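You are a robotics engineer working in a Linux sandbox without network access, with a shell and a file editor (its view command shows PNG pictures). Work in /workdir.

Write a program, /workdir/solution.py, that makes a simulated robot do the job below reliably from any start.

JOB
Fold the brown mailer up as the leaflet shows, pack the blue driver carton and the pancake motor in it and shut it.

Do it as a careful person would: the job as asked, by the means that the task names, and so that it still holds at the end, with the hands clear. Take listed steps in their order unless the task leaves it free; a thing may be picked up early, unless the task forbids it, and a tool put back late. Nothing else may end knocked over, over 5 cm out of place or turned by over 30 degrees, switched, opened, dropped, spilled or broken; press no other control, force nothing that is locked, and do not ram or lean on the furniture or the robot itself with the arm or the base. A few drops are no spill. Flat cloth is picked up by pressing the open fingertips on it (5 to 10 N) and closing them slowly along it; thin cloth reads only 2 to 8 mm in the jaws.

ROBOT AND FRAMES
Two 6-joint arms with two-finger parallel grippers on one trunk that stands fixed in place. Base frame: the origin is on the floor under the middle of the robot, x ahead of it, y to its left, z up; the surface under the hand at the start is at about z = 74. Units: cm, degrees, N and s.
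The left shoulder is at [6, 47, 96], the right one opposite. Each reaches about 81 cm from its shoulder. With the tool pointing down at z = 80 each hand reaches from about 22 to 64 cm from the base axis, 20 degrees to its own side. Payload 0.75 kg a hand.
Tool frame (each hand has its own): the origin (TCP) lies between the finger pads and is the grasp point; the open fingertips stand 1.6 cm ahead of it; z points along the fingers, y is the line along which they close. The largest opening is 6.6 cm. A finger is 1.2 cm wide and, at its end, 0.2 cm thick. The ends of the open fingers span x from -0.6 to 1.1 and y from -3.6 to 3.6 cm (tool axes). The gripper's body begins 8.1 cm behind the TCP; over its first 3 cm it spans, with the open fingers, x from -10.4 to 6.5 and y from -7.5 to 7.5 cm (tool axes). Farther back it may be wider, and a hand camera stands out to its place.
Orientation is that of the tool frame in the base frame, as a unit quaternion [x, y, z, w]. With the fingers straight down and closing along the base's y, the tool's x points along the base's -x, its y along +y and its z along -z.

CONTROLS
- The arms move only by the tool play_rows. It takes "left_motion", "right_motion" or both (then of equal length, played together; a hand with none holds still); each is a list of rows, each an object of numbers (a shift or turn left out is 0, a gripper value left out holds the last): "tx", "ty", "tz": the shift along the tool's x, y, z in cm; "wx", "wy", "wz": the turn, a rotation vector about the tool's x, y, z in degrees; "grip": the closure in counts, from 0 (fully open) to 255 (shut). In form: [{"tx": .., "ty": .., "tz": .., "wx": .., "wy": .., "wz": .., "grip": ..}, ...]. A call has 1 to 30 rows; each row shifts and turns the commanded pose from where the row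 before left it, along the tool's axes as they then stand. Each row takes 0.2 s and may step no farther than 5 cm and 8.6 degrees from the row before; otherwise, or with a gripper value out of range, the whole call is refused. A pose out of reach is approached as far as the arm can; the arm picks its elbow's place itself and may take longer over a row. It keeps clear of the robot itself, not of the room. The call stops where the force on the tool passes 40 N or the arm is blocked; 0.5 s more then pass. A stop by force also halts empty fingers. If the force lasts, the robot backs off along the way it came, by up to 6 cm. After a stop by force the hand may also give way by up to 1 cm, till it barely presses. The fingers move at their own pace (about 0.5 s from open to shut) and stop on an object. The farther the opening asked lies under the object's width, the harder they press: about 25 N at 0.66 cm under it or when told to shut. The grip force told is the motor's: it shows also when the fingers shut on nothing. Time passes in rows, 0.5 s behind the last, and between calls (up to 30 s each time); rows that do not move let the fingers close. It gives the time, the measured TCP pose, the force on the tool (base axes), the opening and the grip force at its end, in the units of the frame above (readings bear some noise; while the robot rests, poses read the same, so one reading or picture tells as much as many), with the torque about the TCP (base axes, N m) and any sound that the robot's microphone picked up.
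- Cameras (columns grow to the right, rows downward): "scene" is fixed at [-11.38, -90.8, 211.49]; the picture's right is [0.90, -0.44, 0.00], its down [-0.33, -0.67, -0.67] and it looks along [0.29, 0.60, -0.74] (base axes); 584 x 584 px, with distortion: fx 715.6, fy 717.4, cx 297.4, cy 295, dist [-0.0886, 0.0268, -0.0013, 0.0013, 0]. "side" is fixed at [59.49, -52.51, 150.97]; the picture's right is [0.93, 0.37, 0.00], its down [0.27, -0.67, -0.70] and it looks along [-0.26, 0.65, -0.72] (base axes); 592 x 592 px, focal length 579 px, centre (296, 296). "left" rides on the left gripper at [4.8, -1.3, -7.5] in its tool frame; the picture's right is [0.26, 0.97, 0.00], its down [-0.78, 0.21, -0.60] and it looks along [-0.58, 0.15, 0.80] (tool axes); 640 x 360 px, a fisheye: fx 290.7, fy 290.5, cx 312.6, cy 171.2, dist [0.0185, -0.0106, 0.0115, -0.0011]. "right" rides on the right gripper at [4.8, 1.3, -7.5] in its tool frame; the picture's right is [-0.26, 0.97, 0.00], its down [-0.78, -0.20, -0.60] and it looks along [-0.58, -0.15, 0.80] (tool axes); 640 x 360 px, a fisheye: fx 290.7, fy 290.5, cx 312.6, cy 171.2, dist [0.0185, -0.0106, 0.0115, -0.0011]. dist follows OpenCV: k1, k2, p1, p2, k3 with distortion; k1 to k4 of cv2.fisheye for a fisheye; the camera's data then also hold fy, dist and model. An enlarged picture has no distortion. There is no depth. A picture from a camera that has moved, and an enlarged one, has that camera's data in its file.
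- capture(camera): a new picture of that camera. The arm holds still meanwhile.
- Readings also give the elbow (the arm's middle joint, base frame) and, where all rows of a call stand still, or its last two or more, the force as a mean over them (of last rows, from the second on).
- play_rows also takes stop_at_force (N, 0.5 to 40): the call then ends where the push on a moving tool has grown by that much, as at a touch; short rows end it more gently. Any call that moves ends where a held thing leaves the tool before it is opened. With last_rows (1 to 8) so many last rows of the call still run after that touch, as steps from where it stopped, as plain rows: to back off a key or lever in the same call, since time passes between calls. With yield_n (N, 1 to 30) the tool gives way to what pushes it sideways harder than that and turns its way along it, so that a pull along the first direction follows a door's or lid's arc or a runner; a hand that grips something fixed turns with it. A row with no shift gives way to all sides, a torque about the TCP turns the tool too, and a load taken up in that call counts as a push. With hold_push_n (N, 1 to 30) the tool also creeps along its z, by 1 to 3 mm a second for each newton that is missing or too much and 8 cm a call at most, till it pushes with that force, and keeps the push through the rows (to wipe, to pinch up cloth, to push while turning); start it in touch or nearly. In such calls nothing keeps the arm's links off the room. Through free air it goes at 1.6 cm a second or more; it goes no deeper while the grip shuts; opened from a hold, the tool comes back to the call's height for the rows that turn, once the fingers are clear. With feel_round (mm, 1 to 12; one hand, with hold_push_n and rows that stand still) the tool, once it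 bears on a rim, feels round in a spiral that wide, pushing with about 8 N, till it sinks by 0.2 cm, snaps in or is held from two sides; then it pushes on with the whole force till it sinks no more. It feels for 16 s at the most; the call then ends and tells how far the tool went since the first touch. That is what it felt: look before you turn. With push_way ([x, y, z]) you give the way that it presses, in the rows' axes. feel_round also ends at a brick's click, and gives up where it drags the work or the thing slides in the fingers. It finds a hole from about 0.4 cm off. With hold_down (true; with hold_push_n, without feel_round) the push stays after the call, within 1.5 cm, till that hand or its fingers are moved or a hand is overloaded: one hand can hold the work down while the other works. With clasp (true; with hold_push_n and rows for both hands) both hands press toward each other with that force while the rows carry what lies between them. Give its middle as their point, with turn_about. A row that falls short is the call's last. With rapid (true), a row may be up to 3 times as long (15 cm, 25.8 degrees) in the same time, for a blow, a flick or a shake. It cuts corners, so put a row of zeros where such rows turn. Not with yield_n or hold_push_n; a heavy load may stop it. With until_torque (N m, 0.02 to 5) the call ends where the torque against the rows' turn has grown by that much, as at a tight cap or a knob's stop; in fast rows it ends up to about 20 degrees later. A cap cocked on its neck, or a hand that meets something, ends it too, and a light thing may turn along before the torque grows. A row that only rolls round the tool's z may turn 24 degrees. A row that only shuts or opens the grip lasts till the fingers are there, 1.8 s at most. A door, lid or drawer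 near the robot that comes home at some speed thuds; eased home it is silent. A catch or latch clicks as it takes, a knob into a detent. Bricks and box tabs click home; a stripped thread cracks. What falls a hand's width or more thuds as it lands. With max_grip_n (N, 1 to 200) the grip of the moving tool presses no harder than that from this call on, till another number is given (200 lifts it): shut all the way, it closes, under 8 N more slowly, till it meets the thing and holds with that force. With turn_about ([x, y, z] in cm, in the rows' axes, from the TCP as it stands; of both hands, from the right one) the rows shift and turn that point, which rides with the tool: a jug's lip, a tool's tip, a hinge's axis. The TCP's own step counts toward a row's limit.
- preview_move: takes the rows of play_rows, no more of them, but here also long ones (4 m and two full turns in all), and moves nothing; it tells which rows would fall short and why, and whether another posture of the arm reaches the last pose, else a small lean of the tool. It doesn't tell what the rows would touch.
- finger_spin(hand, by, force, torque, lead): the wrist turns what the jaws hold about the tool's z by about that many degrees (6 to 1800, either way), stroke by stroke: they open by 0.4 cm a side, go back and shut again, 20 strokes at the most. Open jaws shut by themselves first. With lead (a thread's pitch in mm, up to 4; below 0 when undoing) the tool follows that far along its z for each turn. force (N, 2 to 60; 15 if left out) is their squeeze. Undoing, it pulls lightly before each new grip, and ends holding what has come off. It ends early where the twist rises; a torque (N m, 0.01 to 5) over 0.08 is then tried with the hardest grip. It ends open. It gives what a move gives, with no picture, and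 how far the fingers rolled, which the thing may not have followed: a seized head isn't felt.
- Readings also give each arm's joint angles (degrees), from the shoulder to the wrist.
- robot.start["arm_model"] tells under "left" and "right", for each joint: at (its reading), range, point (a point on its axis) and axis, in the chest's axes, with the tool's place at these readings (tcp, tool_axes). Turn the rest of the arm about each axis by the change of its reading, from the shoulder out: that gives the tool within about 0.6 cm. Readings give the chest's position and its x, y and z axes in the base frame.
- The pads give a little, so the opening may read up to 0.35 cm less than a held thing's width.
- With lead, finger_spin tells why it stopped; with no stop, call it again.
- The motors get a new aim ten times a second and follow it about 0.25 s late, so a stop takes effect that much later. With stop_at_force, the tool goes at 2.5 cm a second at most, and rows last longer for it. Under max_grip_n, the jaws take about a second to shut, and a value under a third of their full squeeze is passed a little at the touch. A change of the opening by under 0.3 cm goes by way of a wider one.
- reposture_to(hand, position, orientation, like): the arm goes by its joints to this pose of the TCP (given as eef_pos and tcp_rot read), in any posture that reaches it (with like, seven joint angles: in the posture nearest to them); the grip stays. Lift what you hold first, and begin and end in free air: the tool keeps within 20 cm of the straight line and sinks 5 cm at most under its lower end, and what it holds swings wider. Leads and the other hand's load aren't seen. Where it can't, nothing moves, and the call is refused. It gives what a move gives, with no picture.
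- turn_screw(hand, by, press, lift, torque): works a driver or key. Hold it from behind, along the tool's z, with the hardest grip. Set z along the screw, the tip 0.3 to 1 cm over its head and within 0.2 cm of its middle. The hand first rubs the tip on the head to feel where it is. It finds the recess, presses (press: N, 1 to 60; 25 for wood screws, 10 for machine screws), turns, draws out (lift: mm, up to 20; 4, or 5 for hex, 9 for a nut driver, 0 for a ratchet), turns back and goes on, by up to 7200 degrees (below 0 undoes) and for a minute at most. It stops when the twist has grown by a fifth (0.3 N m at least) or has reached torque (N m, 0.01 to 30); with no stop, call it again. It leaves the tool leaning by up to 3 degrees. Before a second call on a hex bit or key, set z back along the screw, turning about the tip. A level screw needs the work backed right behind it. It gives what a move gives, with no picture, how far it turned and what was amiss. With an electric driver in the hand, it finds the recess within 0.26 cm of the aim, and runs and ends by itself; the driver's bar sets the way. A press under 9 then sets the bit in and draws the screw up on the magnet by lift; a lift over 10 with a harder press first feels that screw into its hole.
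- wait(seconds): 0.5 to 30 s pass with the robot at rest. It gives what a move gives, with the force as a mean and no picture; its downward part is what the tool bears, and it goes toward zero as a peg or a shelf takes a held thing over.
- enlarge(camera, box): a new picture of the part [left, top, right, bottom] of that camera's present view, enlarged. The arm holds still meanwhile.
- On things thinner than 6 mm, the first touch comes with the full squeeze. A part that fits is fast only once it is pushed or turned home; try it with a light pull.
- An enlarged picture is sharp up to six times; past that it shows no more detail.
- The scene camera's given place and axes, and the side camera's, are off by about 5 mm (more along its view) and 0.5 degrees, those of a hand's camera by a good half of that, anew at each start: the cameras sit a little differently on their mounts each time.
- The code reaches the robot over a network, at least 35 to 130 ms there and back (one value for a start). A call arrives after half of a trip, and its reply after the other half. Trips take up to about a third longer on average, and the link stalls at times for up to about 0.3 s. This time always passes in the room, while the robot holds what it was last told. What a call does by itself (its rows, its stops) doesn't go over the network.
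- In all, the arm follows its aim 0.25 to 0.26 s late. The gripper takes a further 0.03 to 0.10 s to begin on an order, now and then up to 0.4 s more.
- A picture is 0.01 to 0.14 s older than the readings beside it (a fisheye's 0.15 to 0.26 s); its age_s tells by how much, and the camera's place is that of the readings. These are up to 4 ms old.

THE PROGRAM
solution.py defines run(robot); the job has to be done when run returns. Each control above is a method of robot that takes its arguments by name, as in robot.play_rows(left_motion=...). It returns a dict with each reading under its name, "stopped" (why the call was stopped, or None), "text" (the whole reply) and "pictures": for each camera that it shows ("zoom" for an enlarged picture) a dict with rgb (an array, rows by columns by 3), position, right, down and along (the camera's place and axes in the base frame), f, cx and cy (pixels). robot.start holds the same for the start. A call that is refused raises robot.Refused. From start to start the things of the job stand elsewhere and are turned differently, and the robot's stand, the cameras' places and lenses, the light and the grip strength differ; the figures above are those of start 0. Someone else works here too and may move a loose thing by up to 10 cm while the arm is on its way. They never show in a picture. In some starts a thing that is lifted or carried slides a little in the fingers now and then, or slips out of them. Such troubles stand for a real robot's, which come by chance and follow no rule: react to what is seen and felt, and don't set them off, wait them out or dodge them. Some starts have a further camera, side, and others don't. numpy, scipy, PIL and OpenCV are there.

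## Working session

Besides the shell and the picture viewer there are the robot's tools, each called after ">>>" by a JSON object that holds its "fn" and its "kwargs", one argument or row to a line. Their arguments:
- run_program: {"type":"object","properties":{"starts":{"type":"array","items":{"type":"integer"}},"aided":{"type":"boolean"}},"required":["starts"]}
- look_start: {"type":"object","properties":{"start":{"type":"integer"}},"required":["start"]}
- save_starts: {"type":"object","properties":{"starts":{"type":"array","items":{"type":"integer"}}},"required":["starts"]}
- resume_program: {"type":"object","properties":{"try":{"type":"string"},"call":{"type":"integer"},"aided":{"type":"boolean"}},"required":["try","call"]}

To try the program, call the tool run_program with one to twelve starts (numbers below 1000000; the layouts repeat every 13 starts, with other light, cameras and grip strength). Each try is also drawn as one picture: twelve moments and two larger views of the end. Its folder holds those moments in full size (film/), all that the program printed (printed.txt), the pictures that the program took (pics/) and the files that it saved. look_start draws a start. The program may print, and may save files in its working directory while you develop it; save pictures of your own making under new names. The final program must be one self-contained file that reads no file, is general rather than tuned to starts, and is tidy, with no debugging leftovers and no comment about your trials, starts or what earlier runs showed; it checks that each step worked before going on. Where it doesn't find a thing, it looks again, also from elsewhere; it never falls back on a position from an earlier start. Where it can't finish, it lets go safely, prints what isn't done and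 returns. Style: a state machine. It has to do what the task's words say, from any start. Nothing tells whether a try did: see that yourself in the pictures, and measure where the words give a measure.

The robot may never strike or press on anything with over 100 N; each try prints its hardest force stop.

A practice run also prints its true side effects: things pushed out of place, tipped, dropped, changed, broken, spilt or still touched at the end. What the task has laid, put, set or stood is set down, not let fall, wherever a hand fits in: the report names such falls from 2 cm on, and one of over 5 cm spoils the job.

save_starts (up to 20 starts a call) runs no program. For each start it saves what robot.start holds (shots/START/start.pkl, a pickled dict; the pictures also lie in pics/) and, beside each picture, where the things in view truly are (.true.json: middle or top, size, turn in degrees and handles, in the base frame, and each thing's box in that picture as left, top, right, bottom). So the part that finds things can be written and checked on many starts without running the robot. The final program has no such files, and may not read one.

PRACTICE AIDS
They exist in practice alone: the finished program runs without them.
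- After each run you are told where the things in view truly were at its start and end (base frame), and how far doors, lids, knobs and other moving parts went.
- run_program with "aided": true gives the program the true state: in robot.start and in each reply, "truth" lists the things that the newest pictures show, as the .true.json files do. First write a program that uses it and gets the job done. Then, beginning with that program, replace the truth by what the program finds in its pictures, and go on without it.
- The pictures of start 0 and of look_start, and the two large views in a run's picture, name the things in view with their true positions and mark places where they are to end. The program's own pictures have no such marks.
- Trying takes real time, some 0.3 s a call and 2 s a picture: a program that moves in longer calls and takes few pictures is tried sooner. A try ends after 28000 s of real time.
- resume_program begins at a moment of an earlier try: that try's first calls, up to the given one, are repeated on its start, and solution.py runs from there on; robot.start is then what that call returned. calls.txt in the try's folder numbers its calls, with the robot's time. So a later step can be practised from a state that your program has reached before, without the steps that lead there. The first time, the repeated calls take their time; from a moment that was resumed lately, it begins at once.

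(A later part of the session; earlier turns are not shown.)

```bash
cd /workdir && wc -l src/*.py dev/*.py dev/*.sh && cat src/40_job.py
```

```text
    71 src/00_head.py
   255 src/10_arm.py
    72 src/20_mailer.py
   342 src/30_sight.py
   206 src/35_eyes.py
   503 src/40_job.py
   271 src/45_plan.py
    84 dev/L.py
     4 dev/L2.py
    22 dev/c1.py
    13 dev/c2.py
    12 dev/c3.py
    19 dev/c4.py
     1 dev/calfix.py
    29 dev/cam.py
    80 dev/dbg.py
    15 dev/e1.py
    26 dev/e10.py
    39 dev/e11.py
    15 dev/e2.py
    21 dev/e3.py
    19 dev/e4.py
    15 dev/e5.py
    15 dev/e6.py
    28 dev/e7.py
    12 dev/e8.py
    23 dev/e9.py
     8 dev/ed.py
    20 dev/ev.py
    57 dev/geo.py
    24 dev/kin.py
    60 dev/lib0.py
   115 dev/lib1.py
     9 dev/lk.py
    10 dev/m.py
    72 dev/mock.py
    58 dev/model.py
    11 dev/ov.py
     7 dev/pre.py
    14 dev/proj.py
    16 dev/r.py
     6 dev/res.py
    14 dev/s1.py
    14 dev/s2.py
    13 dev/s3.py
    22 dev/s4.py
    45 dev/t1.py
    28 dev/t2.py
    22 dev/t3.py
    25 dev/t4.py
    19 dev/t5.py
    17 dev/v.py
    32 dev/x1.py
     3 dev/b.sh
     2 dev/o.sh
  2955 total


# ---------------------------------------------------------------- the handwork

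INSIDE = tilt(20, 8, 90)
CARRY = tilt(0, 8, 180)


class Hands(Eyes):
    """Each method makes one fold or move and leaves the hands free of it; the state machine looks and judges."""

    def press(self, hand, point, attitude, force, tip=TIP):
        """Set the tip down from just above the point and bear on it. Gives the height at which it stands."""
        self.go(hand, self.way(hand, point + 0.7 * UP, attitude, tip), 2, free=True)
        self.go(hand, [self.way(hand, point, attitude, tip), self.way(hand, point, attitude, tip, push=-force * UP)], 0.4, rest=1)
        self.show(f'pressed {self.where(hand, tip)}', (hand,))  #D
        return self.where(hand, tip)[2]

    def lift(self, hands, by):
        goals = {hand: self.arms[hand].goal for hand in hands}
        self.move({hand: [Way(goal.p + 0.3 * UP, goal.R), Way(goal.p + by * UP, goal.R)] for hand, goal in goals.items()}, 1.5, free=True)
        self.holder = None if self.holder in hands else self.holder

    def hold(self, hand, spot, attitude, brace=0, above=9):
        """Pin the card to the table with shut fingertips, braced by brace newtons along u."""
        self.travel({hand: self.way(hand, vec(*spot, above), attitude, grip=SHUT)})
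        self.press(hand, vec(*spot, CARD), attitude, 15)
        if brace:
            self.go(hand, self.way(hand, (*spot, CARD), attitude, push=(brace, 0, -15)))
        self.holder = hand
        self.box.angles["floor"] = 0

    def enter(self, hand):
        """Pin the floor between the standing walls."""
        self.travel({hand: self.way(hand, (-1.2, 24, 13), INSIDE, grip=SHUT)})
        self.hold(hand, (-1.2, 3.3), INSIDE, above=11)

    def leave(self):
        hand, self.holder = self.holder, None
        u, v, _ = self.where(hand)
        self.go(hand, [self.way(hand, point, INSIDE) for point in ((u, v, 0.8), (u, v, 10), (-1.2, 24, 13))], free=True)

    def back_off(self):
        """Draw both hands out along their fingers and raise them over the lid."""
        paths = {}
        for hand, arm in self.arms.items():
            p, R = arm.pose
            out = p - 9 * R[:, 2] * (p[2] < TABLE + 26)
            paths[hand] = [Way(p - 0.5 * R[:, 2], R), Way(out, R), Way(vec(*out[:2], max(out[2], TABLE + 27)), R)]
        self.holder = None
        self.move(paths, 1.5, free=True, max_grip_n=200)

    def drag(self, place):
        """Slide the blank by fingertips pressed on both side flaps."""
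        def both(*spots):
            return {hand: [self.way(hand, spot[hand], tilt(12, -3), grip=SHUT) for spot in spots] for hand in HANDS}

        def above(z):
            return dict.fromkeys(HANDS, vec(1.5, 19.5, CARD + z))

        self.travel(both(above(10)))
        self.move(both(above(0.7)), 2, free=True)
        self.move(both(above(0)), 0.4, rest=4, hold_push_n=6)
        stuck = {hand: vec(*self.where(hand)[:2], CARD) for hand in HANDS}
        start, steps = self.box.place, []
        for share in (0.25, 0.5, 0.75, 1):
            self.box.place = start + share * (place - start)
            steps.append(both(stuck))
        self.move({hand: [step[hand][0] for step in steps] for hand in HANDS}, 0.35, rest=2, hold_push_n=6)
        beyond = {hand: stuck[hand] + np.clip(stuck[hand] - self.where(hand), -1.5, 1.5) * (1, 1, 0) for hand in HANDS}
        self.show(f'dragged {beyond["left"]-stuck["left"]} {beyond["right"]-stuck["right"]}')  #D
        self.move(both(beyond, beyond, beyond, stuck), 0.2, hold_push_n=6)
        self.lift(HANDS, 6)

    def shove(self, place):
        """Slide the folded box between fingertips that clasp its side walls."""
        def clasp(out, z=3.2, force=0):
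            return {hand: self.claw(hand, 10 + out, z, 58, 0, inward=force) for hand in HANDS}

        self.travel(clasp(12, 11))
        self.move(clasp(1), 2, free=True)
        steps, start = [clasp(0), clasp(0, force=7)], self.box.place
        for share in (0.25, 0.5, 0.75, 1):
            self.box.place = start + share * (place - start)
            steps.append(clasp(0, force=7))
        self.move({hand: [step[hand] for step in steps + [clasp(0), clasp(1)]] for hand in HANDS}, 0.3)
        self.move(clasp(12, 11), free=True)

    def hook(self, hand, pivot, axis, edge, heading, follow, force):
        """Start a flat flap by friction: a fingertip slides along the table into its edge, pushes on it and goes up.

        Gives the poses along the flap's arc, in which the hand turns with it for follow degrees.
        """
        pivot, outward, edge = vec(*pivot, 0), vec(cos(heading), sin(heading), 0), vec(*edge, 0)
        attitude, finger = turn(8 * np.cross(UP, outward)) @ tilt(spin=heading - 88), pad(WIDE)
        start = edge + 0.9 * outward

        def raised(angle, push, out=0):
            Q = turn(axis * angle)
            return self.way(hand, pivot + Q @ (edge + out * outward - pivot), turn(axis * min(angle, follow)) @ attitude, finger,
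                            push=Q @ (min(1, angle / 15) * UP / 5 - outward) * push)

        self.travel({hand: self.way(hand, start + 5 * UP, attitude, finger, OPEN)})
        edge[2] = self.press(hand, start, attitude, 3, finger)
        self.go(hand, [self.way(hand, edge, attitude, finger, push=-down * UP - inward * outward)
                       for down, inward in ((4, 5), (4, 9), (12, 4), (7, force), (0, force))], 0.2)
        self.show(f'at edge {self.where(hand, finger)}', (hand,))  #D
        edge[:2] += outward[:2] * np.clip((self.where(hand, finger) - edge) @ outward, -0.3, 0.6)
        self.go(hand, raised(np.degrees(2 / np.linalg.norm(np.cross(axis, edge - pivot))), force), 0.25)
        self.show(f'started {self.where(hand, finger)}', (hand,))  #D
        return raised

    def crease_back(self):
        """Bend the back wall a little, by the lid's wing, so that the lid stays off the table."""
        self.hold("right", (0, -0.5), tilt(25, 14), brace=3)
        raised = self.hook("left", (5.9, 0), PANELS["back"].axis, (22.65, 9.9), 19.5, 90, 8)
        self.go("left", [raised(a, 7) for a in (12, 18, 24, 29, 33)], 0.6, rest=12)
        self.show('top', ("left",))  #D
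        self.go("left", [raised(24, 4), raised(14, 2), raised(10, 0, 1), raised(24, 0, 2)], 1.5, free=True)
        self.lift(["right"], 8)
        self.box.angles["back"] = 6

    def under_lid(self, angle, v=6.5, along=0):
        """The open left hand straddling the tuck's edge, on its way round the back wall's crease."""
        lean = [np.interp(angle, (0, 100, 150), ends) for ends in ((60, 60, 46), (0, 0, -28), (0, -80, -90))]
        point = vec(5.9 + 19.5 * cos(angle), v, 19.5 * sin(angle))
        return self.way("left", point, tilt(*lean), pad(WIDE), OPEN, along * vec(-sin(angle), 0, cos(angle)))

    def lift_lid(self, top):
        """Bend the back wall by the lid from below, while the other hand pins the floor."""
        low = max(1.2, self.box.angles["back"] - 8)
        self.travel({"left": self.under_lid(low + 15, 15)})
        self.hold("right", (-1, 0), tilt(30, 8))
        self.go("left", [self.under_lid(low, 11), self.under_lid(low)], 1.5, free=True)
        self.go("left", [self.under_lid(a, along=1.3) for a in np.linspace(low + 10, top, 6)], 2, rest=10)
        self.go("left", [self.under_lid(a) for a in np.linspace(top - 10, 0.75 * top - 23, 4)], 2, free=True)
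        self.box.angles["back"] = 0.65 * (top - 27)

    def deepen_back(self):
        self.lift_lid(51)
        self.go("left", [self.under_lid(10), self.under_lid(10, 13)], 2, free=True)
        self.lift(HANDS, 8)

    def raise_front(self):
        """Pressing the raised lid down rocks the blank's front off the table; a finger goes under and brings the wall round."""
        hand, finger = "right", pad(-WIDE)

        def arc(angle, r, along=0):
            attitude = tilt(np.interp(angle, (70, 150), (6, 28)), np.interp(angle, (0, 40, 100, 150), (20, 22, 10, 2)), -90)
            return self.way(hand, vec(-5.9 - r * cos(angle), 7, r * sin(angle)), attitude, finger, OPEN, along * vec(sin(angle), 0, cos(angle)))

        bend, front = self.box.angles["back"], self.box.angles["front"]
        spot, attitude = vec(3, -3, CARD), tilt(40, -14)
        if front < 20:
            self.travel({hand: arc(15, 9), "left": self.way("left", (14, 2, 3 + 9 * sin(bend)), tilt(15, 5), grip=SHUT)})
            self.go("left", self.way("left", (14, 2, 1 + 8 * sin(bend)), tilt(15, 5)), free=True)
            self.go("left", [self.way("left", (14, 2, CARD), tilt(15, 5), push=-f * UP) for f in (0, 6)], 0.6)
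            reach = 6.2 - 8.4 * sin(min(bend, 13) - 2.3)
            self.go(hand, [arc(3, 7.2), arc(3, reach)], 1, rest=1)
            self.show(f'under {self.where(hand, finger)}')  #D
            self.lift(["left"], 6)
            self.go("left", self.way("left", spot + 5 * UP, attitude))
            start = [arc(8, min(reach, 5.3), 3), arc(22, 5.1, 4), arc(40, 5.1, 4)]
        else:
            self.travel({hand: arc(front - 15, 10), "left": self.way("left", spot + 9 * UP, attitude, grip=SHUT)})
            start = [arc(front - 15, 5.2), arc(front, 5.2, 3)]
        self.go("left", self.way("left", spot + 1.5 * UP, attitude), free=True)
        self.go("left", [self.way("left", spot, attitude, push=-8 * UP), self.way("left", spot, attitude, push=(-2, 0, -15))], 0.4)
        self.go(hand, start, 0.5)
        self.go(hand, [arc(a, 5.2, 4.5) for a in np.linspace(max(55, front + 10), 130, 7)], 1)
        self.show('130')  #D
        self.go(hand, arc(139, 5.2, 6), 1, rest=1)  #D
        self.show('139')  #D
        self.go(hand, arc(147, 5.2, 8), 0.5)
        self.show('147')  #D
        self.call("wait", seconds=5)
        self.show(f'bent {self.where(hand, finger)}')  #D
        self.go(hand, [arc(a, 5.2) for a in (140, 125, 110, 95, 80, 72)] + [arc(76, 11)], 1.2, free=True)
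        self.lift(["left"], 8)
        self.box.angles.update({"floor": 14, "back": 15, "front": 86, "left front ear": -20, "right front ear": -20})

    def pin_flap(self):
        self.hold("right", (0, 15), tilt(45))

    def raise_back(self):
        """Carry the lid over. The holding hand has to make room for it on the way."""
        hand, arc, bend = "left", self.under_lid, self.box.angles["back"]
        if bend < 25:
            self.lift_lid(66)
            self.lift(["right"], 2)
            self.go("right", self.way("right", (0, 15, 2), tilt(45)), free=True)
            self.press("right", vec(0, 15, CARD), tilt(45), 15)
            self.holder = "right"
        else:
            self.travel({hand: arc(bend + 7, 15)})
            self.go(hand, [arc(bend - 8, 11), arc(bend - 8)], 1.5, free=True)
            self.pin_flap()
        self.go(hand, [arc(a, along=min(1.3, (a - 30) / 30)) for a in np.linspace(max(35, bend), 100, 7)], 2)
        self.go(hand, [arc(a, along=1.4) for a in np.linspace(110, 146, 5)], 2)
        self.call("wait", seconds=5)
        self.show('over')  #D
        self.go(hand, [arc(a) for a in np.linspace(135, 72, 7)] + [arc(72, 19)], 3, free=True)
        self.box.angles.update(back=76, lid=4)

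    def overbend_back(self):
        """Press the back wall far over from behind, so that it springs back no farther than upright."""
        hand = "left"

        def arc(angle, force=0, r=5.4, v=2):
            lean = [np.interp(angle, (75, 100, 150), ends) for ends in ((25, 25, 10), (-56, -42, -20))]
            point = self.box.spot("back", 5.9 + r, v, -CARD / 2, back=angle)
            slope = np.interp(angle, (80, 135), (35, 80))
            return self.way(hand, point, tilt(*lean, -30), grip=SHUT, push=-force * vec(cos(slope), 0, sin(slope)))

        bend = self.box.angles["back"]
        if not self.holder:
            self.pin_flap()
        self.travel({hand: [self.way(hand, (6, 24, 20), tilt(25, -20, -40), grip=SHUT), arc(bend - 18, 0, 15, 20)]})
        self.go(hand, [arc(bend - 18, 0, 15), arc(bend - 16)], 3, free=True)
        self.go(hand, [arc(a, f) for a, f in ((85, 1), (100, 3), (115, 4), (130, 6))], 0.6)
        self.go(hand, [arc(a, f) for a, f in ((140, 10), (152, 14))], 0.4)
        self.call("wait", seconds=5)
        self.show(f'over {self.where(hand)}')  #D
        self.go(hand, [arc(a, f) for a, f in ((140, 3), (125, 1), (110, 0), (95, 0), (72, 0))], 0.8)
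        self.go(hand, [arc(65, 0, 15), arc(65, 0, 15, 20)], 3, free=True)
        self.travel({hand: self.way(hand, (6, 24, 20), tilt(25, -20, -40))})
        self.lift(["right"], 6)
        self.box.angles.update({"back": 84, "left back ear": -12, "right back ear": -12})

    def fold_ear(self, hand, wall):
        """Sweep an ear round with shut fingers, well past the square, so that it stays about square."""
        ear, m = f"left {wall} ear", 1 if wall == "back" else -1

        def arc(angle, along=0, clear=0, aside=0):
            point, ahead = (self.box.spot(ear, m * 9.6, 13.8, z, **{ear: angle}) for z in (-CARD, 1 - CARD))
            push = along * (ahead - point)
            point += clear * vec(m * cos(max(0, angle)), sin(max(0, angle)), 0) + aside * vec(0, 1, 0.25)
            attitude = tilt(63, np.interp(angle, (0, 150), (-5, 15)), -72) if m > 0 else tilt(63, -12, -85)
            return self.way(hand, point, attitude, grip=SHUT, push=push)

        start = self.box.angles[f"{hand} {wall} ear"]
        clear = 2 - 1.3 * sin(min(0, start))
        self.travel({hand: arc(start, 0, clear, 8)})
        self.go(hand, arc(start, 0, clear), 2, free=True)
        self.go(hand, [arc(a, 1.7) for a in np.linspace(start + 8, 152, 11)], 1)
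        self.call("wait", seconds=4)
        self.show('bent')  #D
        self.go(hand, [arc(130), arc(105), arc(80), arc(72, aside=1), arc(72, aside=10)], 2, free=True)
        self.box.angles[f"{hand} {wall} ear"] = 86

    def crease_side(self, hand):
        """Bend the inner wall up a little, so that a finger can get under the side flap."""
        raised = self.hook(hand, (0, 16.48), vec(1, 0, 0), (0.4, 23.0), 90, 0, 12)
        self.go(hand, [raised(24, 12), raised(34, 12), raised(44, 11), raised(53, 10)], 0.25, rest=8)
        self.show('top', (hand,))  #D
        self.go(hand, [raised(42, 8), raised(30, 4), raised(28, 0, 1), raised(35, 0, 6)], 0.6, free=True)
        self.box.angles[hand + " inner"] = 24

    def square(self, hand, wall):
        """Nudge a wall upright again from outside, the back one by the lid's wing: folding its ears has opened it."""
        m, r, v, attitude, over = (1, 13.3, 12, tilt(70, -15), 96) if wall == "back" else (-1, 4.5, 8.4, tilt(50), 90)

        def arc(angle, v=v):
            return self.way(hand, (m * (6.5 + r * cos(angle)), v, r * sin(angle)), attitude, grip=SHUT)

        start, station = min(65, self.box.angles[wall] - 18), self.way(hand, (m * 9, 21, 9), attitude, grip=SHUT)
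        self.travel({hand: station})
        self.go(hand, [arc(start, v + 5), arc(start)], 3, free=True)
        self.go(hand, [arc(start + 15), arc(over)], r / 8, rest=2)
        self.go(hand, [arc(80), arc(65)], r / 10)
        self.go(hand, [arc(60, v + 5), station], 3, free=True)
        self.box.angles[wall] = 87

    def claw(self, hand, v, z, out=62, gap=3.2, down=0, inward=0):
        """The hand that works on a side wall from outside; v and z place its outer finger."""
        return self.way(hand, (0.6, v, z), tilt(out, 6), pad(-gap), closure(gap), vec(0, -inward, -down))

    def roll_side(self, hand):
        """One hand raises the side flap and backs it, the other rolls the inner wall down till its tabs click."""
        roller = other(hand)

        def outside(*pose, **push):
            return self.claw(hand, *pose, **push)

        def inside(v, z, outward=0, down=0):
            return self.way(roller, (-0.9, -v, z), tilt(29, 9, 90), TIP + (0.5, 0, 0), push=(0, -outward, -down))

        self.travel({hand: outside(26, 10, 50, 0)})
        self.go(hand, [outside(24, 1.6, 50, 0), outside(21.5, 1.2, 50, 0)], 2, free=True)
        self.go(hand, [outside(18.7, 1.4, 50, 0), outside(17.4, 3.6, 55, 0), outside(15.9, 5.9, 58, 0), outside(13.3, 7.9), outside(10, 9),
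                       outside(7.6, 8.6), outside(8.2, 7.3, down=5)], 0.8)
        self.peek('up')  #D
        self.holder = None
        self.go(roller, [self.way(roller, (-1.2, 3.3, z), INSIDE) for z in (0.6, 4)] + [inside(0, 10), inside(6.2, 9.8)], 2, free=True)
        self.move({hand: [outside(8.2, 7.3, down=5), outside(8.2, 7, down=8), outside(8.3, 6.9, down=8, inward=2),
                          outside(8.3, 6.9, down=8, inward=5), outside(8.3, 6.9, down=5, inward=8)],
                   roller: [inside(6.2, 6.5, 0, 3), inside(6.3, 4.8, 1, 3), inside(7.2, 3.1, 2, 3), inside(8.3, 2.1, 5, 3), inside(9, 1.5, 8, 3)]},
                  0.4, rest=3)
        self.move({hand: outside(8.3, 6.9, down=3, inward=5), roller: inside(9, 0.75, 6, 15)}, 0.3, rest=3)
        self.peek('rolled')  #D
        self.go(hand, [outside(8.6, 7.8), outside(11, 9), outside(11, 9, gap=0)], 1.5)
        self.seat_side(hand, [inside(9, 1.3, 4), inside(9, 1.3, 10)])
        self.go(roller, [inside(8.4, 1), inside(6.5, 2), inside(2, 9), self.way(roller, (-1.2, 4, 13), INSIDE), self.way(roller, (-1.2, 24, 14), INSIDE)], 2, free=True)
        self.box.angles.update({hand + " outer": 90, hand + " top": 93, hand + " inner": 86, hand + " front ear": 90, hand + " back ear": 90})

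    def seat_side(self, hand, nudge=()):
        """Press on the wall's top, which drives the tabs into the floor. Till they click, the other hand nudges the wall's foot."""
        def pressing(*forces):
            return [self.claw(hand, 8.6, 6.8, 58, 0, down) for down in forces]

        self.heard = ""
        self.go(hand, self.claw(hand, 8.6, 8, 58, 0), 1.5, free=True)
        self.go(hand, pressing(10, 25), 0.4, rest=10)
        for _ in range(2):
            if nudge and self.heard.count("click") < 2:
                self.show('no click')  #D
                self.move({hand: pressing(12, 9), other(hand): nudge}, 0.3, rest=3)
                self.go(hand, pressing(25), 0.4, rest=8)
        self.show('seated')  #D
        self.go(hand, [self.claw(hand, v, z, 58, 0) for v, z in ((8.6, 7.2), (10, 9), (22, 11))], 2, free=True)

    def pick(self, thing, place):
        """Take a close look at the thing, grip it across its width and raise it a little."""
        hand = thing.hand
        for _ in range(4):
            seen = find(self.downward(hand, place, 25), thing)
            print("hover", thing.name, place, seen)  #D
            if seen is not None and np.linalg.norm(seen[:2] - place[:2]) < 3.5:
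                break
            place = self.search(thing) if seen is None else seen
        else:
            raise Trouble(f"the {thing.name} isn't seen from close by")
        R = rz(seen[2] + 180) @ CARRY

        def over(z, grip=None):
            return Way(vec(*seen[:2], TABLE + z) - R @ TIP, R, grip)

        self.travel({hand: over(4, OPEN)})
        self.go(hand, over(0.4), 1.2, rest=1)
        if self.arms[hand].pose[0][2] > over(1.1).p[2]:
            raise Trouble(f"a finger came down on the {thing.name}")
        self.go(hand, over(0.4, SHUT), rest=4, max_grip_n=20)
        self.check_grip(thing, False)
        self.go(hand, over(2.4), 1, free=True, carrying=True)
        self.check_grip(thing)

    def check_grip(self, thing, lifted=True):
        arm = self.arms[thing.hand]
        print("gap", arm.gap)  #D
        if not -0.6 < arm.gap - thing.width < 0.3:
            if arm.gap > 1 and lifted:
                self.go(thing.hand, Way(vec(*arm.goal.p[:2], TABLE + 2.1), arm.goal.R), 1)
            self.go(thing.hand, arm.goal._replace(grip=OPEN), rest=2)
            raise Trouble(f"the {thing.name} isn't held well")

    def put_aside(self, thing, at):
        hand, R = thing.hand, rz(180) @ CARRY
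        self.go(hand, [Way(vec(*at, TABLE + z) - R @ TIP, R) for z in (2.4, 0.4)], 2, carrying=True)
        self.go(hand, self.arms[hand].goal._replace(grip=OPEN), rest=2)
        self.go(hand, Way(self.arms[hand].goal.p + 10 * UP, R), free=True, max_grip_n=200)

    def put_in(self, thing):
        """Set the thing down in this hand's half of the mailer."""
        hand = thing.hand

        def at(v, z, grip=None):
            return self.way(hand, (-0.4, v, z), CARRY, grip=grip)

        self.travel({hand: at(24, 3)}, carrying=True)
        self.check_grip(thing)
        self.go(hand, [at(17, 9), at(3.2, 9)], 3, free=True, carrying=True)
        self.go(hand, at(3.2, CARD + 0.45), 1.5, carrying=True)
        self.show(f'down {self.arms[hand].gap}', (hand,))  #D
        self.go(hand, at(3.2, CARD + 0.45, closure(thing.width + 0.8)), rest=3)
        self.go(hand, [at(3.2, 3), at(3.2, 9.5), at(24, 12)], 3, free=True, max_grip_n=200)

    def on_lid(self, v, ahead, r=8.0):
        """The point r up the lid and ahead of its middle plane."""
        return self.box.spot("lid", 12.23 + r, v, ahead)

    def straddle(self, hand, first, second, attitude):
        """The pose with one pad's end at the first point and the other plumb with the second, leaning like attitude."""
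        z, span = attitude[:, 2], second - first
        span[2] = -span[:2] @ z[:2] / z[2]
        y = unit(span) * np.sign(span @ attitude[:, 1])
        gap = min(WIDE, np.linalg.norm(span))
        return self.way(hand, first + unit(span) * gap / 2, np.column_stack([np.cross(y, z), y, z]), grip=closure(gap))

    def turn_wings(self):
        """Both hands at once: one finger backs the lid from the front while the other brings the wing round."""
        def turning(hand, angle, up=0):
            v, ahead, back = (np.interp(angle, (0, 60, 108), ends) for ends in ((7.0, 6.4, 5.2), (0.7, 0.8, 0.7), (25, 33, 33)))
            second = self.box.spot("left wing", 20.23, 12.7, np.interp(angle, (0, 80), (-1.3, -0.6)), left_wing=angle)
            pose = self.straddle(hand, self.on_lid(v, ahead + max(0, -angle / 25)), second, tilt(10, back, 20))
            return pose._replace(p=pose.p + up * UP)

        def both(*steps):
            return {hand: [turning(hand, *step) for step in steps] for hand in HANDS}

        self.travel({hand: self.way(hand, (-1, 22, 26), tilt(0, 20, -15), grip=OPEN) for hand in HANDS})
        self.move(both((-18, 11), (-18,)), 2, free=True)
        self.move(both((0,), (20,), (40,), (60,), (80,), (95,), (108,)), 0.6)
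        self.call("wait", seconds=3)
        self.peek('turned')  #D
        self.move(both((90,), (70,), (50,), (35,), (35, 11)), 1.5, free=True)
        self.box.angles.update({hand + " wing": 56 for hand in HANDS})

    def pinch_wings(self):
        """Squeeze each wing far over against the lid, so that it springs back no farther than square."""
        def pinching(hand, angle, out=0):
            second = self.box.spot("left wing", 19.5, 12.7, np.interp(angle, (90, 150), (-0.6, -0.15)), left_wing=angle) + out * vec(0, 1, 0.6)
            first = vec(self.on_lid(0, np.interp(angle, (90, 120), (-0.8, -0.15)), 7.3)[0], *second[1:])
            return self.straddle(hand, first, second, tilt(45, 0, 90))

        def both(*steps):
            return {hand: [pinching(hand, *step) for step in steps] for hand in HANDS}

        start = min(58, *(self.box.angles[hand + " wing"] - 12 for hand in HANDS))
        self.travel(both((start, 12)))
        self.move(both((start,)), 2, free=True)
        self.move(both((70,), (90,), (110,), (130,), (145,), (160,)), 0.6)
        self.call("wait", seconds=5)
        self.peek('pinched')  #D
        self.move(both((140,), (120,), (100,), (85,), (80, 14)), 1.5, free=True)
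        self.box.angles.update({hand + " wing": 92 for hand in HANDS})

    def behind(self, hand, off=0, v=5.5, force=0):
        """Shut fingertips behind the back wall, so that the mailer can't slide away."""
        return self.way(hand, self.box.spot("back", 11, v, -0.5 - off), tilt(48, -32), grip=SHUT, push=(-force, 0, 0))

    def crease_tuck(self):
        """Pinch the tuck from above and turn it about its crease."""
        hand, stop = HANDS
        upright, start = self.box.angles["back"] + self.box.angles["lid"] - 90, self.box.angles["tuck"]

        def turned(angle, gap=0, push=0, off=0):
            point = self.box.spot("tuck", 23.65 + 1.2, -3.5, tuck=angle)
            return self.way(hand, point, ry(-angle - upright) @ tilt(22, 0, -90), grip=closure(gap), push=(push, 0, -push / 2), off=off)

        self.travel({stop: self.behind(stop, 2, 22)})
        self.travel({hand: turned(start, 4, off=8)})
        self.move({hand: turned(start, 4), stop: [self.behind(stop, 1.5), self.behind(stop)]}, 2, free=True)
        self.go(hand, turned(start), rest=3)
        self.move({hand: [turned(a, push=3) for a in np.linspace(start + 15, 98, 6)], stop: self.behind(stop, force=2)}, 1)
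        self.call("wait", seconds=4)
        self.peek('turned')  #D
        self.move({hand: [turned(75, push=2), turned(52)], stop: self.behind(stop)}, 1.5)
        self.go(hand, [turned(52, 3), turned(50, 3, off=1), turned(50, 3, off=8)], 1.5, free=True)
        self.go(stop, [self.behind(stop, 2), self.behind(stop, 2, 22)], free=True)
        self.box.angles["tuck"] = 51

    def tuck_in(self):
        """Press the tuck in with one finger, pinch it against the lid, and carry both over till the tuck is behind the front wall."""
        (hand, stop), v = HANDS, -3.5

        def corner(lid, tuck, slack=WIDE, along=0, ahead=0, up=0):
            """along pushes toward the lid's crease, ahead round it."""
            attitude = tilt(np.interp(lid, (10, 50), (26, 18)), np.interp(lid, (5, 60), (-6, 25)), -90)
            front = self.box.spot("tuck", 23.65 + np.interp(tuck, (70, 105), (4.3, 3.6)), v, -0.25, lid=lid, tuck=tuck)
            crease, below, lower = (self.box.spot("lid", u, v, z, lid=lid) for u, z in ((23.65, -0.15), (23.65, 0.85), (22.65, -0.15)))
            across, below = attitude[:, 1], below - crease
            gap = min(WIDE, (crease - front) @ below / (across @ below) + slack)
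            return self.way(hand, front + across * gap / 2 + up * UP, attitude, grip=closure(gap), push=along * (lower - crease) + ahead * below)

        def both(*steps):
            poses = [corner(*step) for step in steps]
            return {hand: poses, stop: [self.behind(stop, 0, 4.5, max(1, pose.push @ self.box.axes[:, 0])) for pose in poses]}

        def on_top(lid, down):
            point = self.box.spot("lid", 19.7, v, -0.15, lid=lid)
            return self.way(hand, point, tilt(18, np.interp(lid, (66, 90), (25, 12)), -90), pad(WIDE), OPEN, -down * UP)

        lid, tuck = self.box.angles["lid"], self.box.angles["tuck"]
        self.travel({stop: self.behind(stop, 2, 22)})
        self.travel({hand: corner(lid, tuck, up=6)})
        self.move({hand: corner(lid, tuck, up=1), stop: [self.behind(stop, 1.5), self.behind(stop)]}, 2, free=True)
        self.move(both((lid, tuck), *[(lid, a, WIDE, np.interp(a, (tuck, tuck + 40), (1, 6))) for a in np.linspace(tuck + 8, 110, 5)]), 0.5, rest=2)
        self.peek('pressed in')  #D
        self.move(both((lid, 110, 0.6, 6), (lid + 2, 113, -0.3, 5)), 0.3, rest=2)
        self.peek('pinched')  #D
        self.box.angles["back"] = 90
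        self.move(both(*[(a, 113, -0.4, np.interp(a, (30, 60), (5, 2.5)), 2) for a in np.linspace(lid + 6, 70, 7)]), 0.5, rest=1)
        self.peek('70')  #D
        self.move({hand: [on_top(71, 4), on_top(74, 4)], stop: self.behind(stop, 1.5)}, 0.2)
        self.go(hand, on_top(81, 6), 0.4, rest=2)
        self.show('80')  #D
        self.go(stop, self.behind(stop, 2, 22), free=True)
        self.lift([hand], 10)
        self.box.angles.update(lid=80, tuck=95)

    def press_lid(self):
        hand = "left"

        def on_top(lid, force=0, up=0):
            return self.way(hand, self.box.spot("lid", 21.8, 0, -0.15, lid=lid) + up * UP, tilt(18, 10, -90), grip=SHUT, push=-force * UP)

        lid = self.box.angles["lid"]
        self.travel({hand: on_top(lid, up=5)})
        self.go(hand, on_top(lid, up=1), 2, free=True)
        self.go(hand, [on_top(lid, 3), on_top(87, 8), on_top(91, 13)], 0.4, rest=10)
        self.show('lid')  #D
        self.lift([hand], 10)
        self.box.angles.update(lid=90, tuck=89)
```

```bash
cd /workdir && cat src/45_plan.py && cat dev/dbg.py && cat dev/b.sh
```

```text
# ---------------------------------------------------------------- the state machine

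PARKING = {MOTOR: vec(47, -34), CARTON: vec(42, 47)}
ROCKING = {"floor": (0, 25), "back": (0, 40), "lid": (-5, 25)}
STANDING = {"front": (50, 110), "back": (50, 105)}
CLOSING = {"front": (75, 95), "back": (75, 95), "lid": (-10, 95), "tuck": (-20, 115)}


def ears_of(wall):
    return {f"{side} {wall} ear": (-45, 20) for side in HANDS}


def in_the_way(thing, place):
    return np.linalg.norm(place[:2] - PARKING[thing]) > 5 and (thing is MOTOR or place[1] < 42)


class Job(Hands):
    """Each state checks its goal against what was last seen. If it is met, the next state follows; if not, it acts, looks and is entered again."""

    def __init__(self, robot):
        super().__init__(robot)
        self.places = {}
        self.clicked = set()
        self.side = "right"
        self.tries = Counter()

    def attempt(self, what, most=4, loose=()):
        """Count a try at something, and note the creases that it may move, with their limits."""
        self.tries[what] += 1
        print(f"--- {what} {self.tries[what]}")  #D
        if self.tries[what] > most:
            raise GiveUp(what)
        self.loose.update(loose)

    def angle(self, name):
        return self.box.angles[name]

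    def off(self, place, cm, degrees):
        return np.linalg.norm(self.box.place[:2] - place[:2]) > cm or abs(self.box.place[2] - place[2]) > degrees

    def calibrate(self):
        self.attempt("finding the mailer", 3)
        self.learn_arms()
        return self.clear_table

    def clear_table(self):
        for thing in (MOTOR, CARTON):
            if thing not in self.places:
                self.places[thing] = self.search(thing)
            if in_the_way(thing, self.places[thing]):
                self.attempt(f"moving the {thing.name} aside", 6)
                self.pick(thing, self.places.pop(thing))
                self.put_aside(thing, PARKING[thing])
                return self.clear_table
        self.look()
        return self.place_blank

    def place_blank(self):
        if not self.off(WORK_PLACE, 1.0, 2.5):
            return self.front_wall
        self.attempt("placing the blank", 8, ROCKING if self.angle("back") > 3 else ())
        self.drag(WORK_PLACE)
        self.look()
        return self.place_blank

    def start_back(self, least):
        """Bring the back wall a step nearer to this angle. Tells whether there was anything to do."""
        if self.angle("back") >= least:
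            return False
        if self.holder:
            self.lift([self.holder], 6)
        if self.box.spot("tuck", 25.4, 8, floor=0)[2] < 1.1:
            self.attempt("creasing the back wall", 7, ROCKING)
            self.crease_back()
        else:
            self.attempt("deepening the back wall's crease", 4, ROCKING)
            self.deepen_back()
        self.look()
        return True

    def front_wall(self):
        if self.angle("front") > 72:
            return self.back_wall
        if self.off(WORK_PLACE, 2, 5):
            return self.place_blank
        if self.angle("front") > 20 or not self.start_back(10):
            self.attempt("raising the front wall", 5, {**ROCKING, "front": (0, 110), **ears_of("front")})
            self.raise_front()
            self.look()
        return self.front_wall

    def back_wall(self):
        if self.angle("back") > 79 and self.tries["setting the back wall"]:
            return self.square_up
        if self.off(WORK_PLACE, 3.5, 9):
            if self.holder:
                self.lift([self.holder], 6)
            return self.place_blank
        if self.start_back(4):
            return self.back_wall
        if self.angle("back") < 60:
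            self.attempt("raising the back wall", 4, {**STANDING, "back": (0, 100), "lid": (-5, 20)})
            self.raise_back()
        else:
            self.attempt("setting the back wall", 4, {**STANDING, "lid": (-5, 20), **ears_of("back")})
            self.overbend_back()
        self.look()
        return self.back_wall

    def square_up(self):
        if not self.off(SQUARE_PLACE, 1.0, 2.5):
            return self.ears
        self.attempt("turning the mailer square", 6, STANDING)
        self.drag(SQUARE_PLACE)
        self.look()
        return self.square_up

    def steady(self, hand):
        """See to it that this hand pins the floor. Tells whether it had to go there."""
        if self.holder == hand:
            return False
        self.loose.update(STANDING)
        if self.holder:
            self.leave()
        self.enter(hand)
        self.look()
        return True

    def ears(self):
        for hand in HANDS:
            for wall in WALLS:
                ear = f"{hand} {wall} ear"
                if self.angle(ear) < 72:
                    if not self.steady(other(hand)):
                        self.attempt(f"folding the {ear}", 4, {**STANDING, ear: (-45, 135)})
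                        self.fold_ear(hand, wall)
                        self.look()
                    return self.ears
        return self.side_walls

    def side_walls(self):
        for hand in ("right", "left"):
            outer, top, inner = (self.angle(f"{hand} {name}") for name in SIDE)
            flap = {f"{hand} {name}": limits for name, limits in SIDE.items()}
            rolled = outer > 83 and top + inner > 160
            if rolled and (hand in self.clicked or self.tries[f"seating the {hand} wall"]):
                continue
            leaning = [wall for wall in WALLS if self.angle(wall) < 82.5 and self.tries[f"squaring the {wall} wall for the {hand} one"] < 2]
            self.heard = ""
            if rolled:
                self.attempt(f"seating the {hand} wall", 4, flap)
                self.travel({hand: self.claw(hand, 22, 11, 58, 0)})
                self.seat_side(hand)
            elif self.steady(other(hand)):
                return self.side_walls
            elif outer + top + inner < 15:
                self.attempt(f"creasing the {hand} flap", 6, {hand + " inner": (0, 60)})
                self.crease_side(hand)
            elif leaning:
                for wall in leaning:
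                    self.attempt(f"squaring the {wall} wall for the {hand} one", 4, STANDING)
                    self.square(hand, wall)
            else:
                self.attempt(f"rolling the {hand} wall", 4, {**STANDING, **flap})
                self.roll_side(hand)
            if self.heard.count("click") > 1:
                self.clicked.add(hand)
            self.look()
            return self.side_walls
        return self.pack

    def packed(self, thing):
        place = self.places.get(thing)
        return place is not None and np.all(np.abs((self.box.axes.T @ (vec(*place[:2], TABLE) - self.box.point(0, 0, 0)))[:2]) < (5.9, 9))

    def pack(self):
        for thing in (MOTOR, CARTON):
            if thing not in self.places:
                self.places[thing] = self.inspect(thing)
            if not self.packed(thing):
                self.attempt(f"packing the {thing.name}", 6)
                self.pick(thing, self.places.pop(thing))
                self.put_in(thing)
                return self.pack
        self.look()
        return self.wings

    def inspect(self, thing):
        """Look for the thing in the mailer, and then on the table."""
        hand = thing.hand
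        for lean in (tilt(-8, 10, -90), tilt(-18, 20, -90)):
            self.travel({other(hand): self.facing(other(hand), vec(0, 16, 8), 36, tilt(8, 12, -90))})
            self.travel({hand: self.facing(hand, vec(0, 2, 1), 32, lean)}, rest=1)
            place = find(self.sighting(hand).view, thing)
            self.dump_last(thing, place)  #D
            self.travel({hand: self.lookout(hand)})
            if place is not None:
                return place
        return self.search(thing)

    def centred(self, place, cm):
        """See to it that the folded box stands at this place. Tells whether it did already."""
        if not self.off(place, cm, 3.5):
            return True
        self.attempt("centring the box", 12)
        self.shove(place)
        self.look()
        return False

    def wings(self):
        least = min(self.angle(hand + " wing") for hand in HANDS)
        if least > 85:
            return self.shut
        if self.centred(SQUARE_PLACE, 2):
            loose = {"back": (75, 95), "lid": (-10, 35), "left wing": (-20, 130), "right wing": (-20, 130)}
            if least < 38:
                self.attempt("turning the wings in", 4, loose)
                self.turn_wings()
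            else:
                self.attempt("setting the wings", 4, loose)
                self.pinch_wings()
            self.look()
        return self.wings

    def shut(self):
        if self.angle("lid") > 86.5 and self.tries["pressing the lid home"]:
            return None
        if self.angle("lid") > 66:
            self.attempt("pressing the lid home", 4, CLOSING)
            self.press_lid()
        elif not self.centred(LID_PLACE, 1.2):
            return self.shut
        elif self.angle("tuck") < 38:
            self.attempt("creasing the tuck", 4, CLOSING)
            self.crease_tuck()
        else:
            self.attempt("tucking the lid in", 5, CLOSING)
            self.tuck_in()
        self.look()
        return self.shut

    def recover(self):
        """After a stop: get the hands clear and see how things stand."""
        self.attempt("getting over mishaps", 12)
        self.back_off()
        if self.tries["placing the blank"]:
            self.look()

    def work(self):
        state, shaken = self.calibrate, False
        while state:
            try:
                if shaken:
                    self.recover()
                    shaken = False
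                self.checkpoint(state)  #D
                state = state()
            except (Trouble, self.robot.Refused) as trouble:
                print(f"{state.__name__}: {trouble}")
                shaken = True


def run(robot):
    job = Job(robot)
    try:
        job.work()
        print("The mailer is folded, packed and shut.")
    except GiveUp as reason:
        print(f"Not done: gave up {reason}.")

LONG={'front wall':'front','back wall':'back','lid':'lid','tuck flap':'tuck'}
for s_ in HANDS:
    for a_,b_ in (('front ear','front ear'),('back ear','back ear'),('outer wall','outer'),('wall top','top'),('inner wall','inner'),('lid wing','wing')): LONG[s_+' '+a_]=s_+' '+b_
SHORT={n:(n[0].upper()+''.join(w[0] for w in n.split()[1:]) if n not in('lid','tuck','floor') else n) for n in HINGES}
PEEK=True; OVERRIDE=False; RESUME=None; UNTIL=None; STRICT=False
def pack_view(v): return ({**v.shot,'rgb':cv2.imencode('.png',v.shot['rgb'])[1]},v.eye,v.axes)
class Dev(Job):
    def __init__(s,robot):
        s.T={}; s.n=0; s.A={}; s.moving=set(); robot.job=s; s.gauge=None; s.t0=time.time(); s.points=[]; s.looks=0; s.seen={}
        Job.__init__(s,robot); s.note(robot.start)
    def note(s,r):
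        s.fresh={t['name'].replace('brown mailer ',''):t for t in r.get('truth',[])}; s.T.update(s.fresh); s.t=r.get('time_s',getattr(s,'t',0))
        if r.get('pictures'): s.seen.update({LONG[n]:t['now'] for n,t in s.fresh.items() if 'now' in t}); s.A.update(s.seen)
    def call(s,name,**k):
        if name not in('capture','enlarge'): s.seen={}
        r=Job.call(s,name,**k); s.n+=1; s.note(r)
        if r['stopped']: print('STOP',s.n,r['stopped'][:150])
        for l in r['text'].split('\n'):
            if 'sound' in l or 'click' in l or 'thud' in l or 'short' in l or 'heard' in l: print('   NOTE',s.n,l[:200])
        return r
    def move(s,*a,**k):
        s.swinging=k.get('swing',False); return Job.move(s,*a,**k)
    def show(s,tag,hs=HANDS):
        print(f'[{s.n} {s.t:.0f}s] {tag}',*[f'| {h[0]} e={s.arms[h].pose[0]-s.arms[h].goal[0]} F={s.arms[h].force.round().astype(int)}' for h in hs])
    def true_place(s):
        m=s.T['brown mailer']; p=vec(*m['centre'][:2],m['yaw']+90)
        if s.gauge is None: s.gauge=s.box.place.copy(),p
        e,t=s.gauge; return vec(*(e[:2]+(rz(e[2]-t[2])@vec(*(p-t)[:2],0))[:2]),p[2]+e[2]-t[2])
    def truth(s):
        if 'brown mailer' not in s.T: return ''
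        return f"{s.true_place()} t{s.T['brown mailer']['tilt']} "+' '.join(f'{SHORT[n]}={a:.0f}' for n,a in s.seen.items() if abs(a)>1.5)
    def peek(s,tag):
        if PEEK and not MOCK: s.overview(s.box.point(2,0,7),17)
        s.show(tag+' '+s.truth())
    def learn_arms(s):
        Job.learn_arms(s)
        if 'brown mailer' in s.T: s.true_place()
    def sighting(s,hand):
        s.last=Job.sighting(s,hand); return s.last
    def dump_last(s,thing,place):
        print('inspect',thing.name,place); s.looks+=1; pickle.dump(dict(views=[pack_view(s.last.view)],thing=thing.name,box=(s.box.place,s.box.angles)),open(f'thing{s.looks:02d}.pkl','wb'))
    def make_out(s,views):
        box,loose=s.box,s.loose; t0=time.time(); b=Job.make_out(s,views); s.looks+=1; aided='brown mailer' in s.T
        pickle.dump(dict(views=[pack_view(v) for v in views],prior=(box.place,box.angles),loose=loose,est=(b.place,b.angles),true=(s.true_place(),dict(s.seen)) if aided else None,what=s.what),open(f'look{s.looks:02d}.pkl','wb'))
        ag=agreement(views,b)[1:].sum(0); err={n:b.angles[n]-a for n,a in s.seen.items()}
        print(f'[{s.n} {s.t:.0f}s {time.time()-s.t0:.0f}r] LOOK{s.looks} {b.place} d{b.place-box.place} err{b.place-s.true_place() if aided else ""} fit {ag[0]:.0f}/{ag[1]:.0f}/{ag[2]:.0f}',
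              ' '.join(f'{SHORT[n]}={b.angles[n]:.0f}'+(f'({err[n]:+.0f})' if abs(err.get(n,0))>1.5 else '') for n in HINGES if n in loose or abs(err.get(n,0))>2.5))
        if aided and OVERRIDE and (np.abs((b.place-s.true_place())/(.5,.5,2)).max()>1 or any(abs(e)>(4 if n=='back' else 10) for n,e in err.items())):
            print('OVERRIDE',s.truth()); b=Mailer(*s.true_place(),{**b.angles,**s.seen})
        return b
    def fits(s,views,box):
        ok=Job.fits(views,box)
        if not ok and OVERRIDE and s.gauge: print('would not fit',agreement(views,box).sum(0)); return True
        return ok
    what=''
    def attempt(s,what,most=4,loose=()):
        s.what=what
        if STRICT and what.startswith('getting over'): raise GiveUp('strict')
        if UNTIL and what.startswith(UNTIL): raise GiveUp('until')
        Job.attempt(s,what,most,loose)
    def checkpoint(s,state):
        if MOCK: return
        s.points.append(dict(n=s.n+(RESUME['n'] if RESUME else 0),state=state.__name__,box=(s.box.place.tolist(),{k:float(v) for k,v in s.box.angles.items()}),holder=s.holder,tries=dict(s.tries),clicked=list(s.clicked),places={t.name:p.tolist() for t,p in s.places.items()},
            fix=[a.tolist() for a in s.scene_fix],gauge=s.gauge and [a.tolist() for a in s.gauge],
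            arms={h:{k:(getattr(a,k).tolist() if k!='command' else [c.tolist() for c in a.command]) for k in('cal','lag','cov','way','run','command','q_goal','push')} for h,a in s.arms.items()}))
        pickle.dump(s.points,open('points.pkl','wb'))
    def calibrate(s):
        if not RESUME: return Job.calibrate(s)
        R=RESUME; s.box=Mailer(*R['box'][0],R['box'][1]); s.holder=R['holder']; s.tries=Counter(R['tries']); s.clicked=set(R['clicked']); s.places={t:np.array(R['places'][t.name]) for t in(MOTOR,CARTON) if t.name in R['places']}
        s.scene_fix=tuple(map(np.array,R['fix'])); s.gauge=R['gauge'] and tuple(map(np.array,R['gauge']))
        for h,a in s.arms.items():
            for k,v in R['arms'][h].items(): setattr(a,k,np.array(v) if k!='command' else tuple(map(np.array,v)))
        s.scene=View(s.call('capture',camera='scene')['pictures']['scene'])
        if s.tries['placing the blank']: s.loose={'front':(0,100),'back':(0,100)}; s.look()
        return getattr(s,R['state'])
def run(robot):
    job=Dev(robot)
    try: job.work(); print('DONE',job.t,round(time.time()-job.t0),job.truth())
    except GiveUp as reason: print('GAVE UP',reason,job.t,round(time.time()-job.t0))
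#!/bin/bash
# dev build; extra python lines as arguments
cd /workdir; cat src/00_head.py dev/pre.py src/10_arm.py src/20_mailer.py src/3*.py src/4*.py dev/dbg.py > solution.py; for l in "$@"; do echo "$l" >> solution.py; done
```

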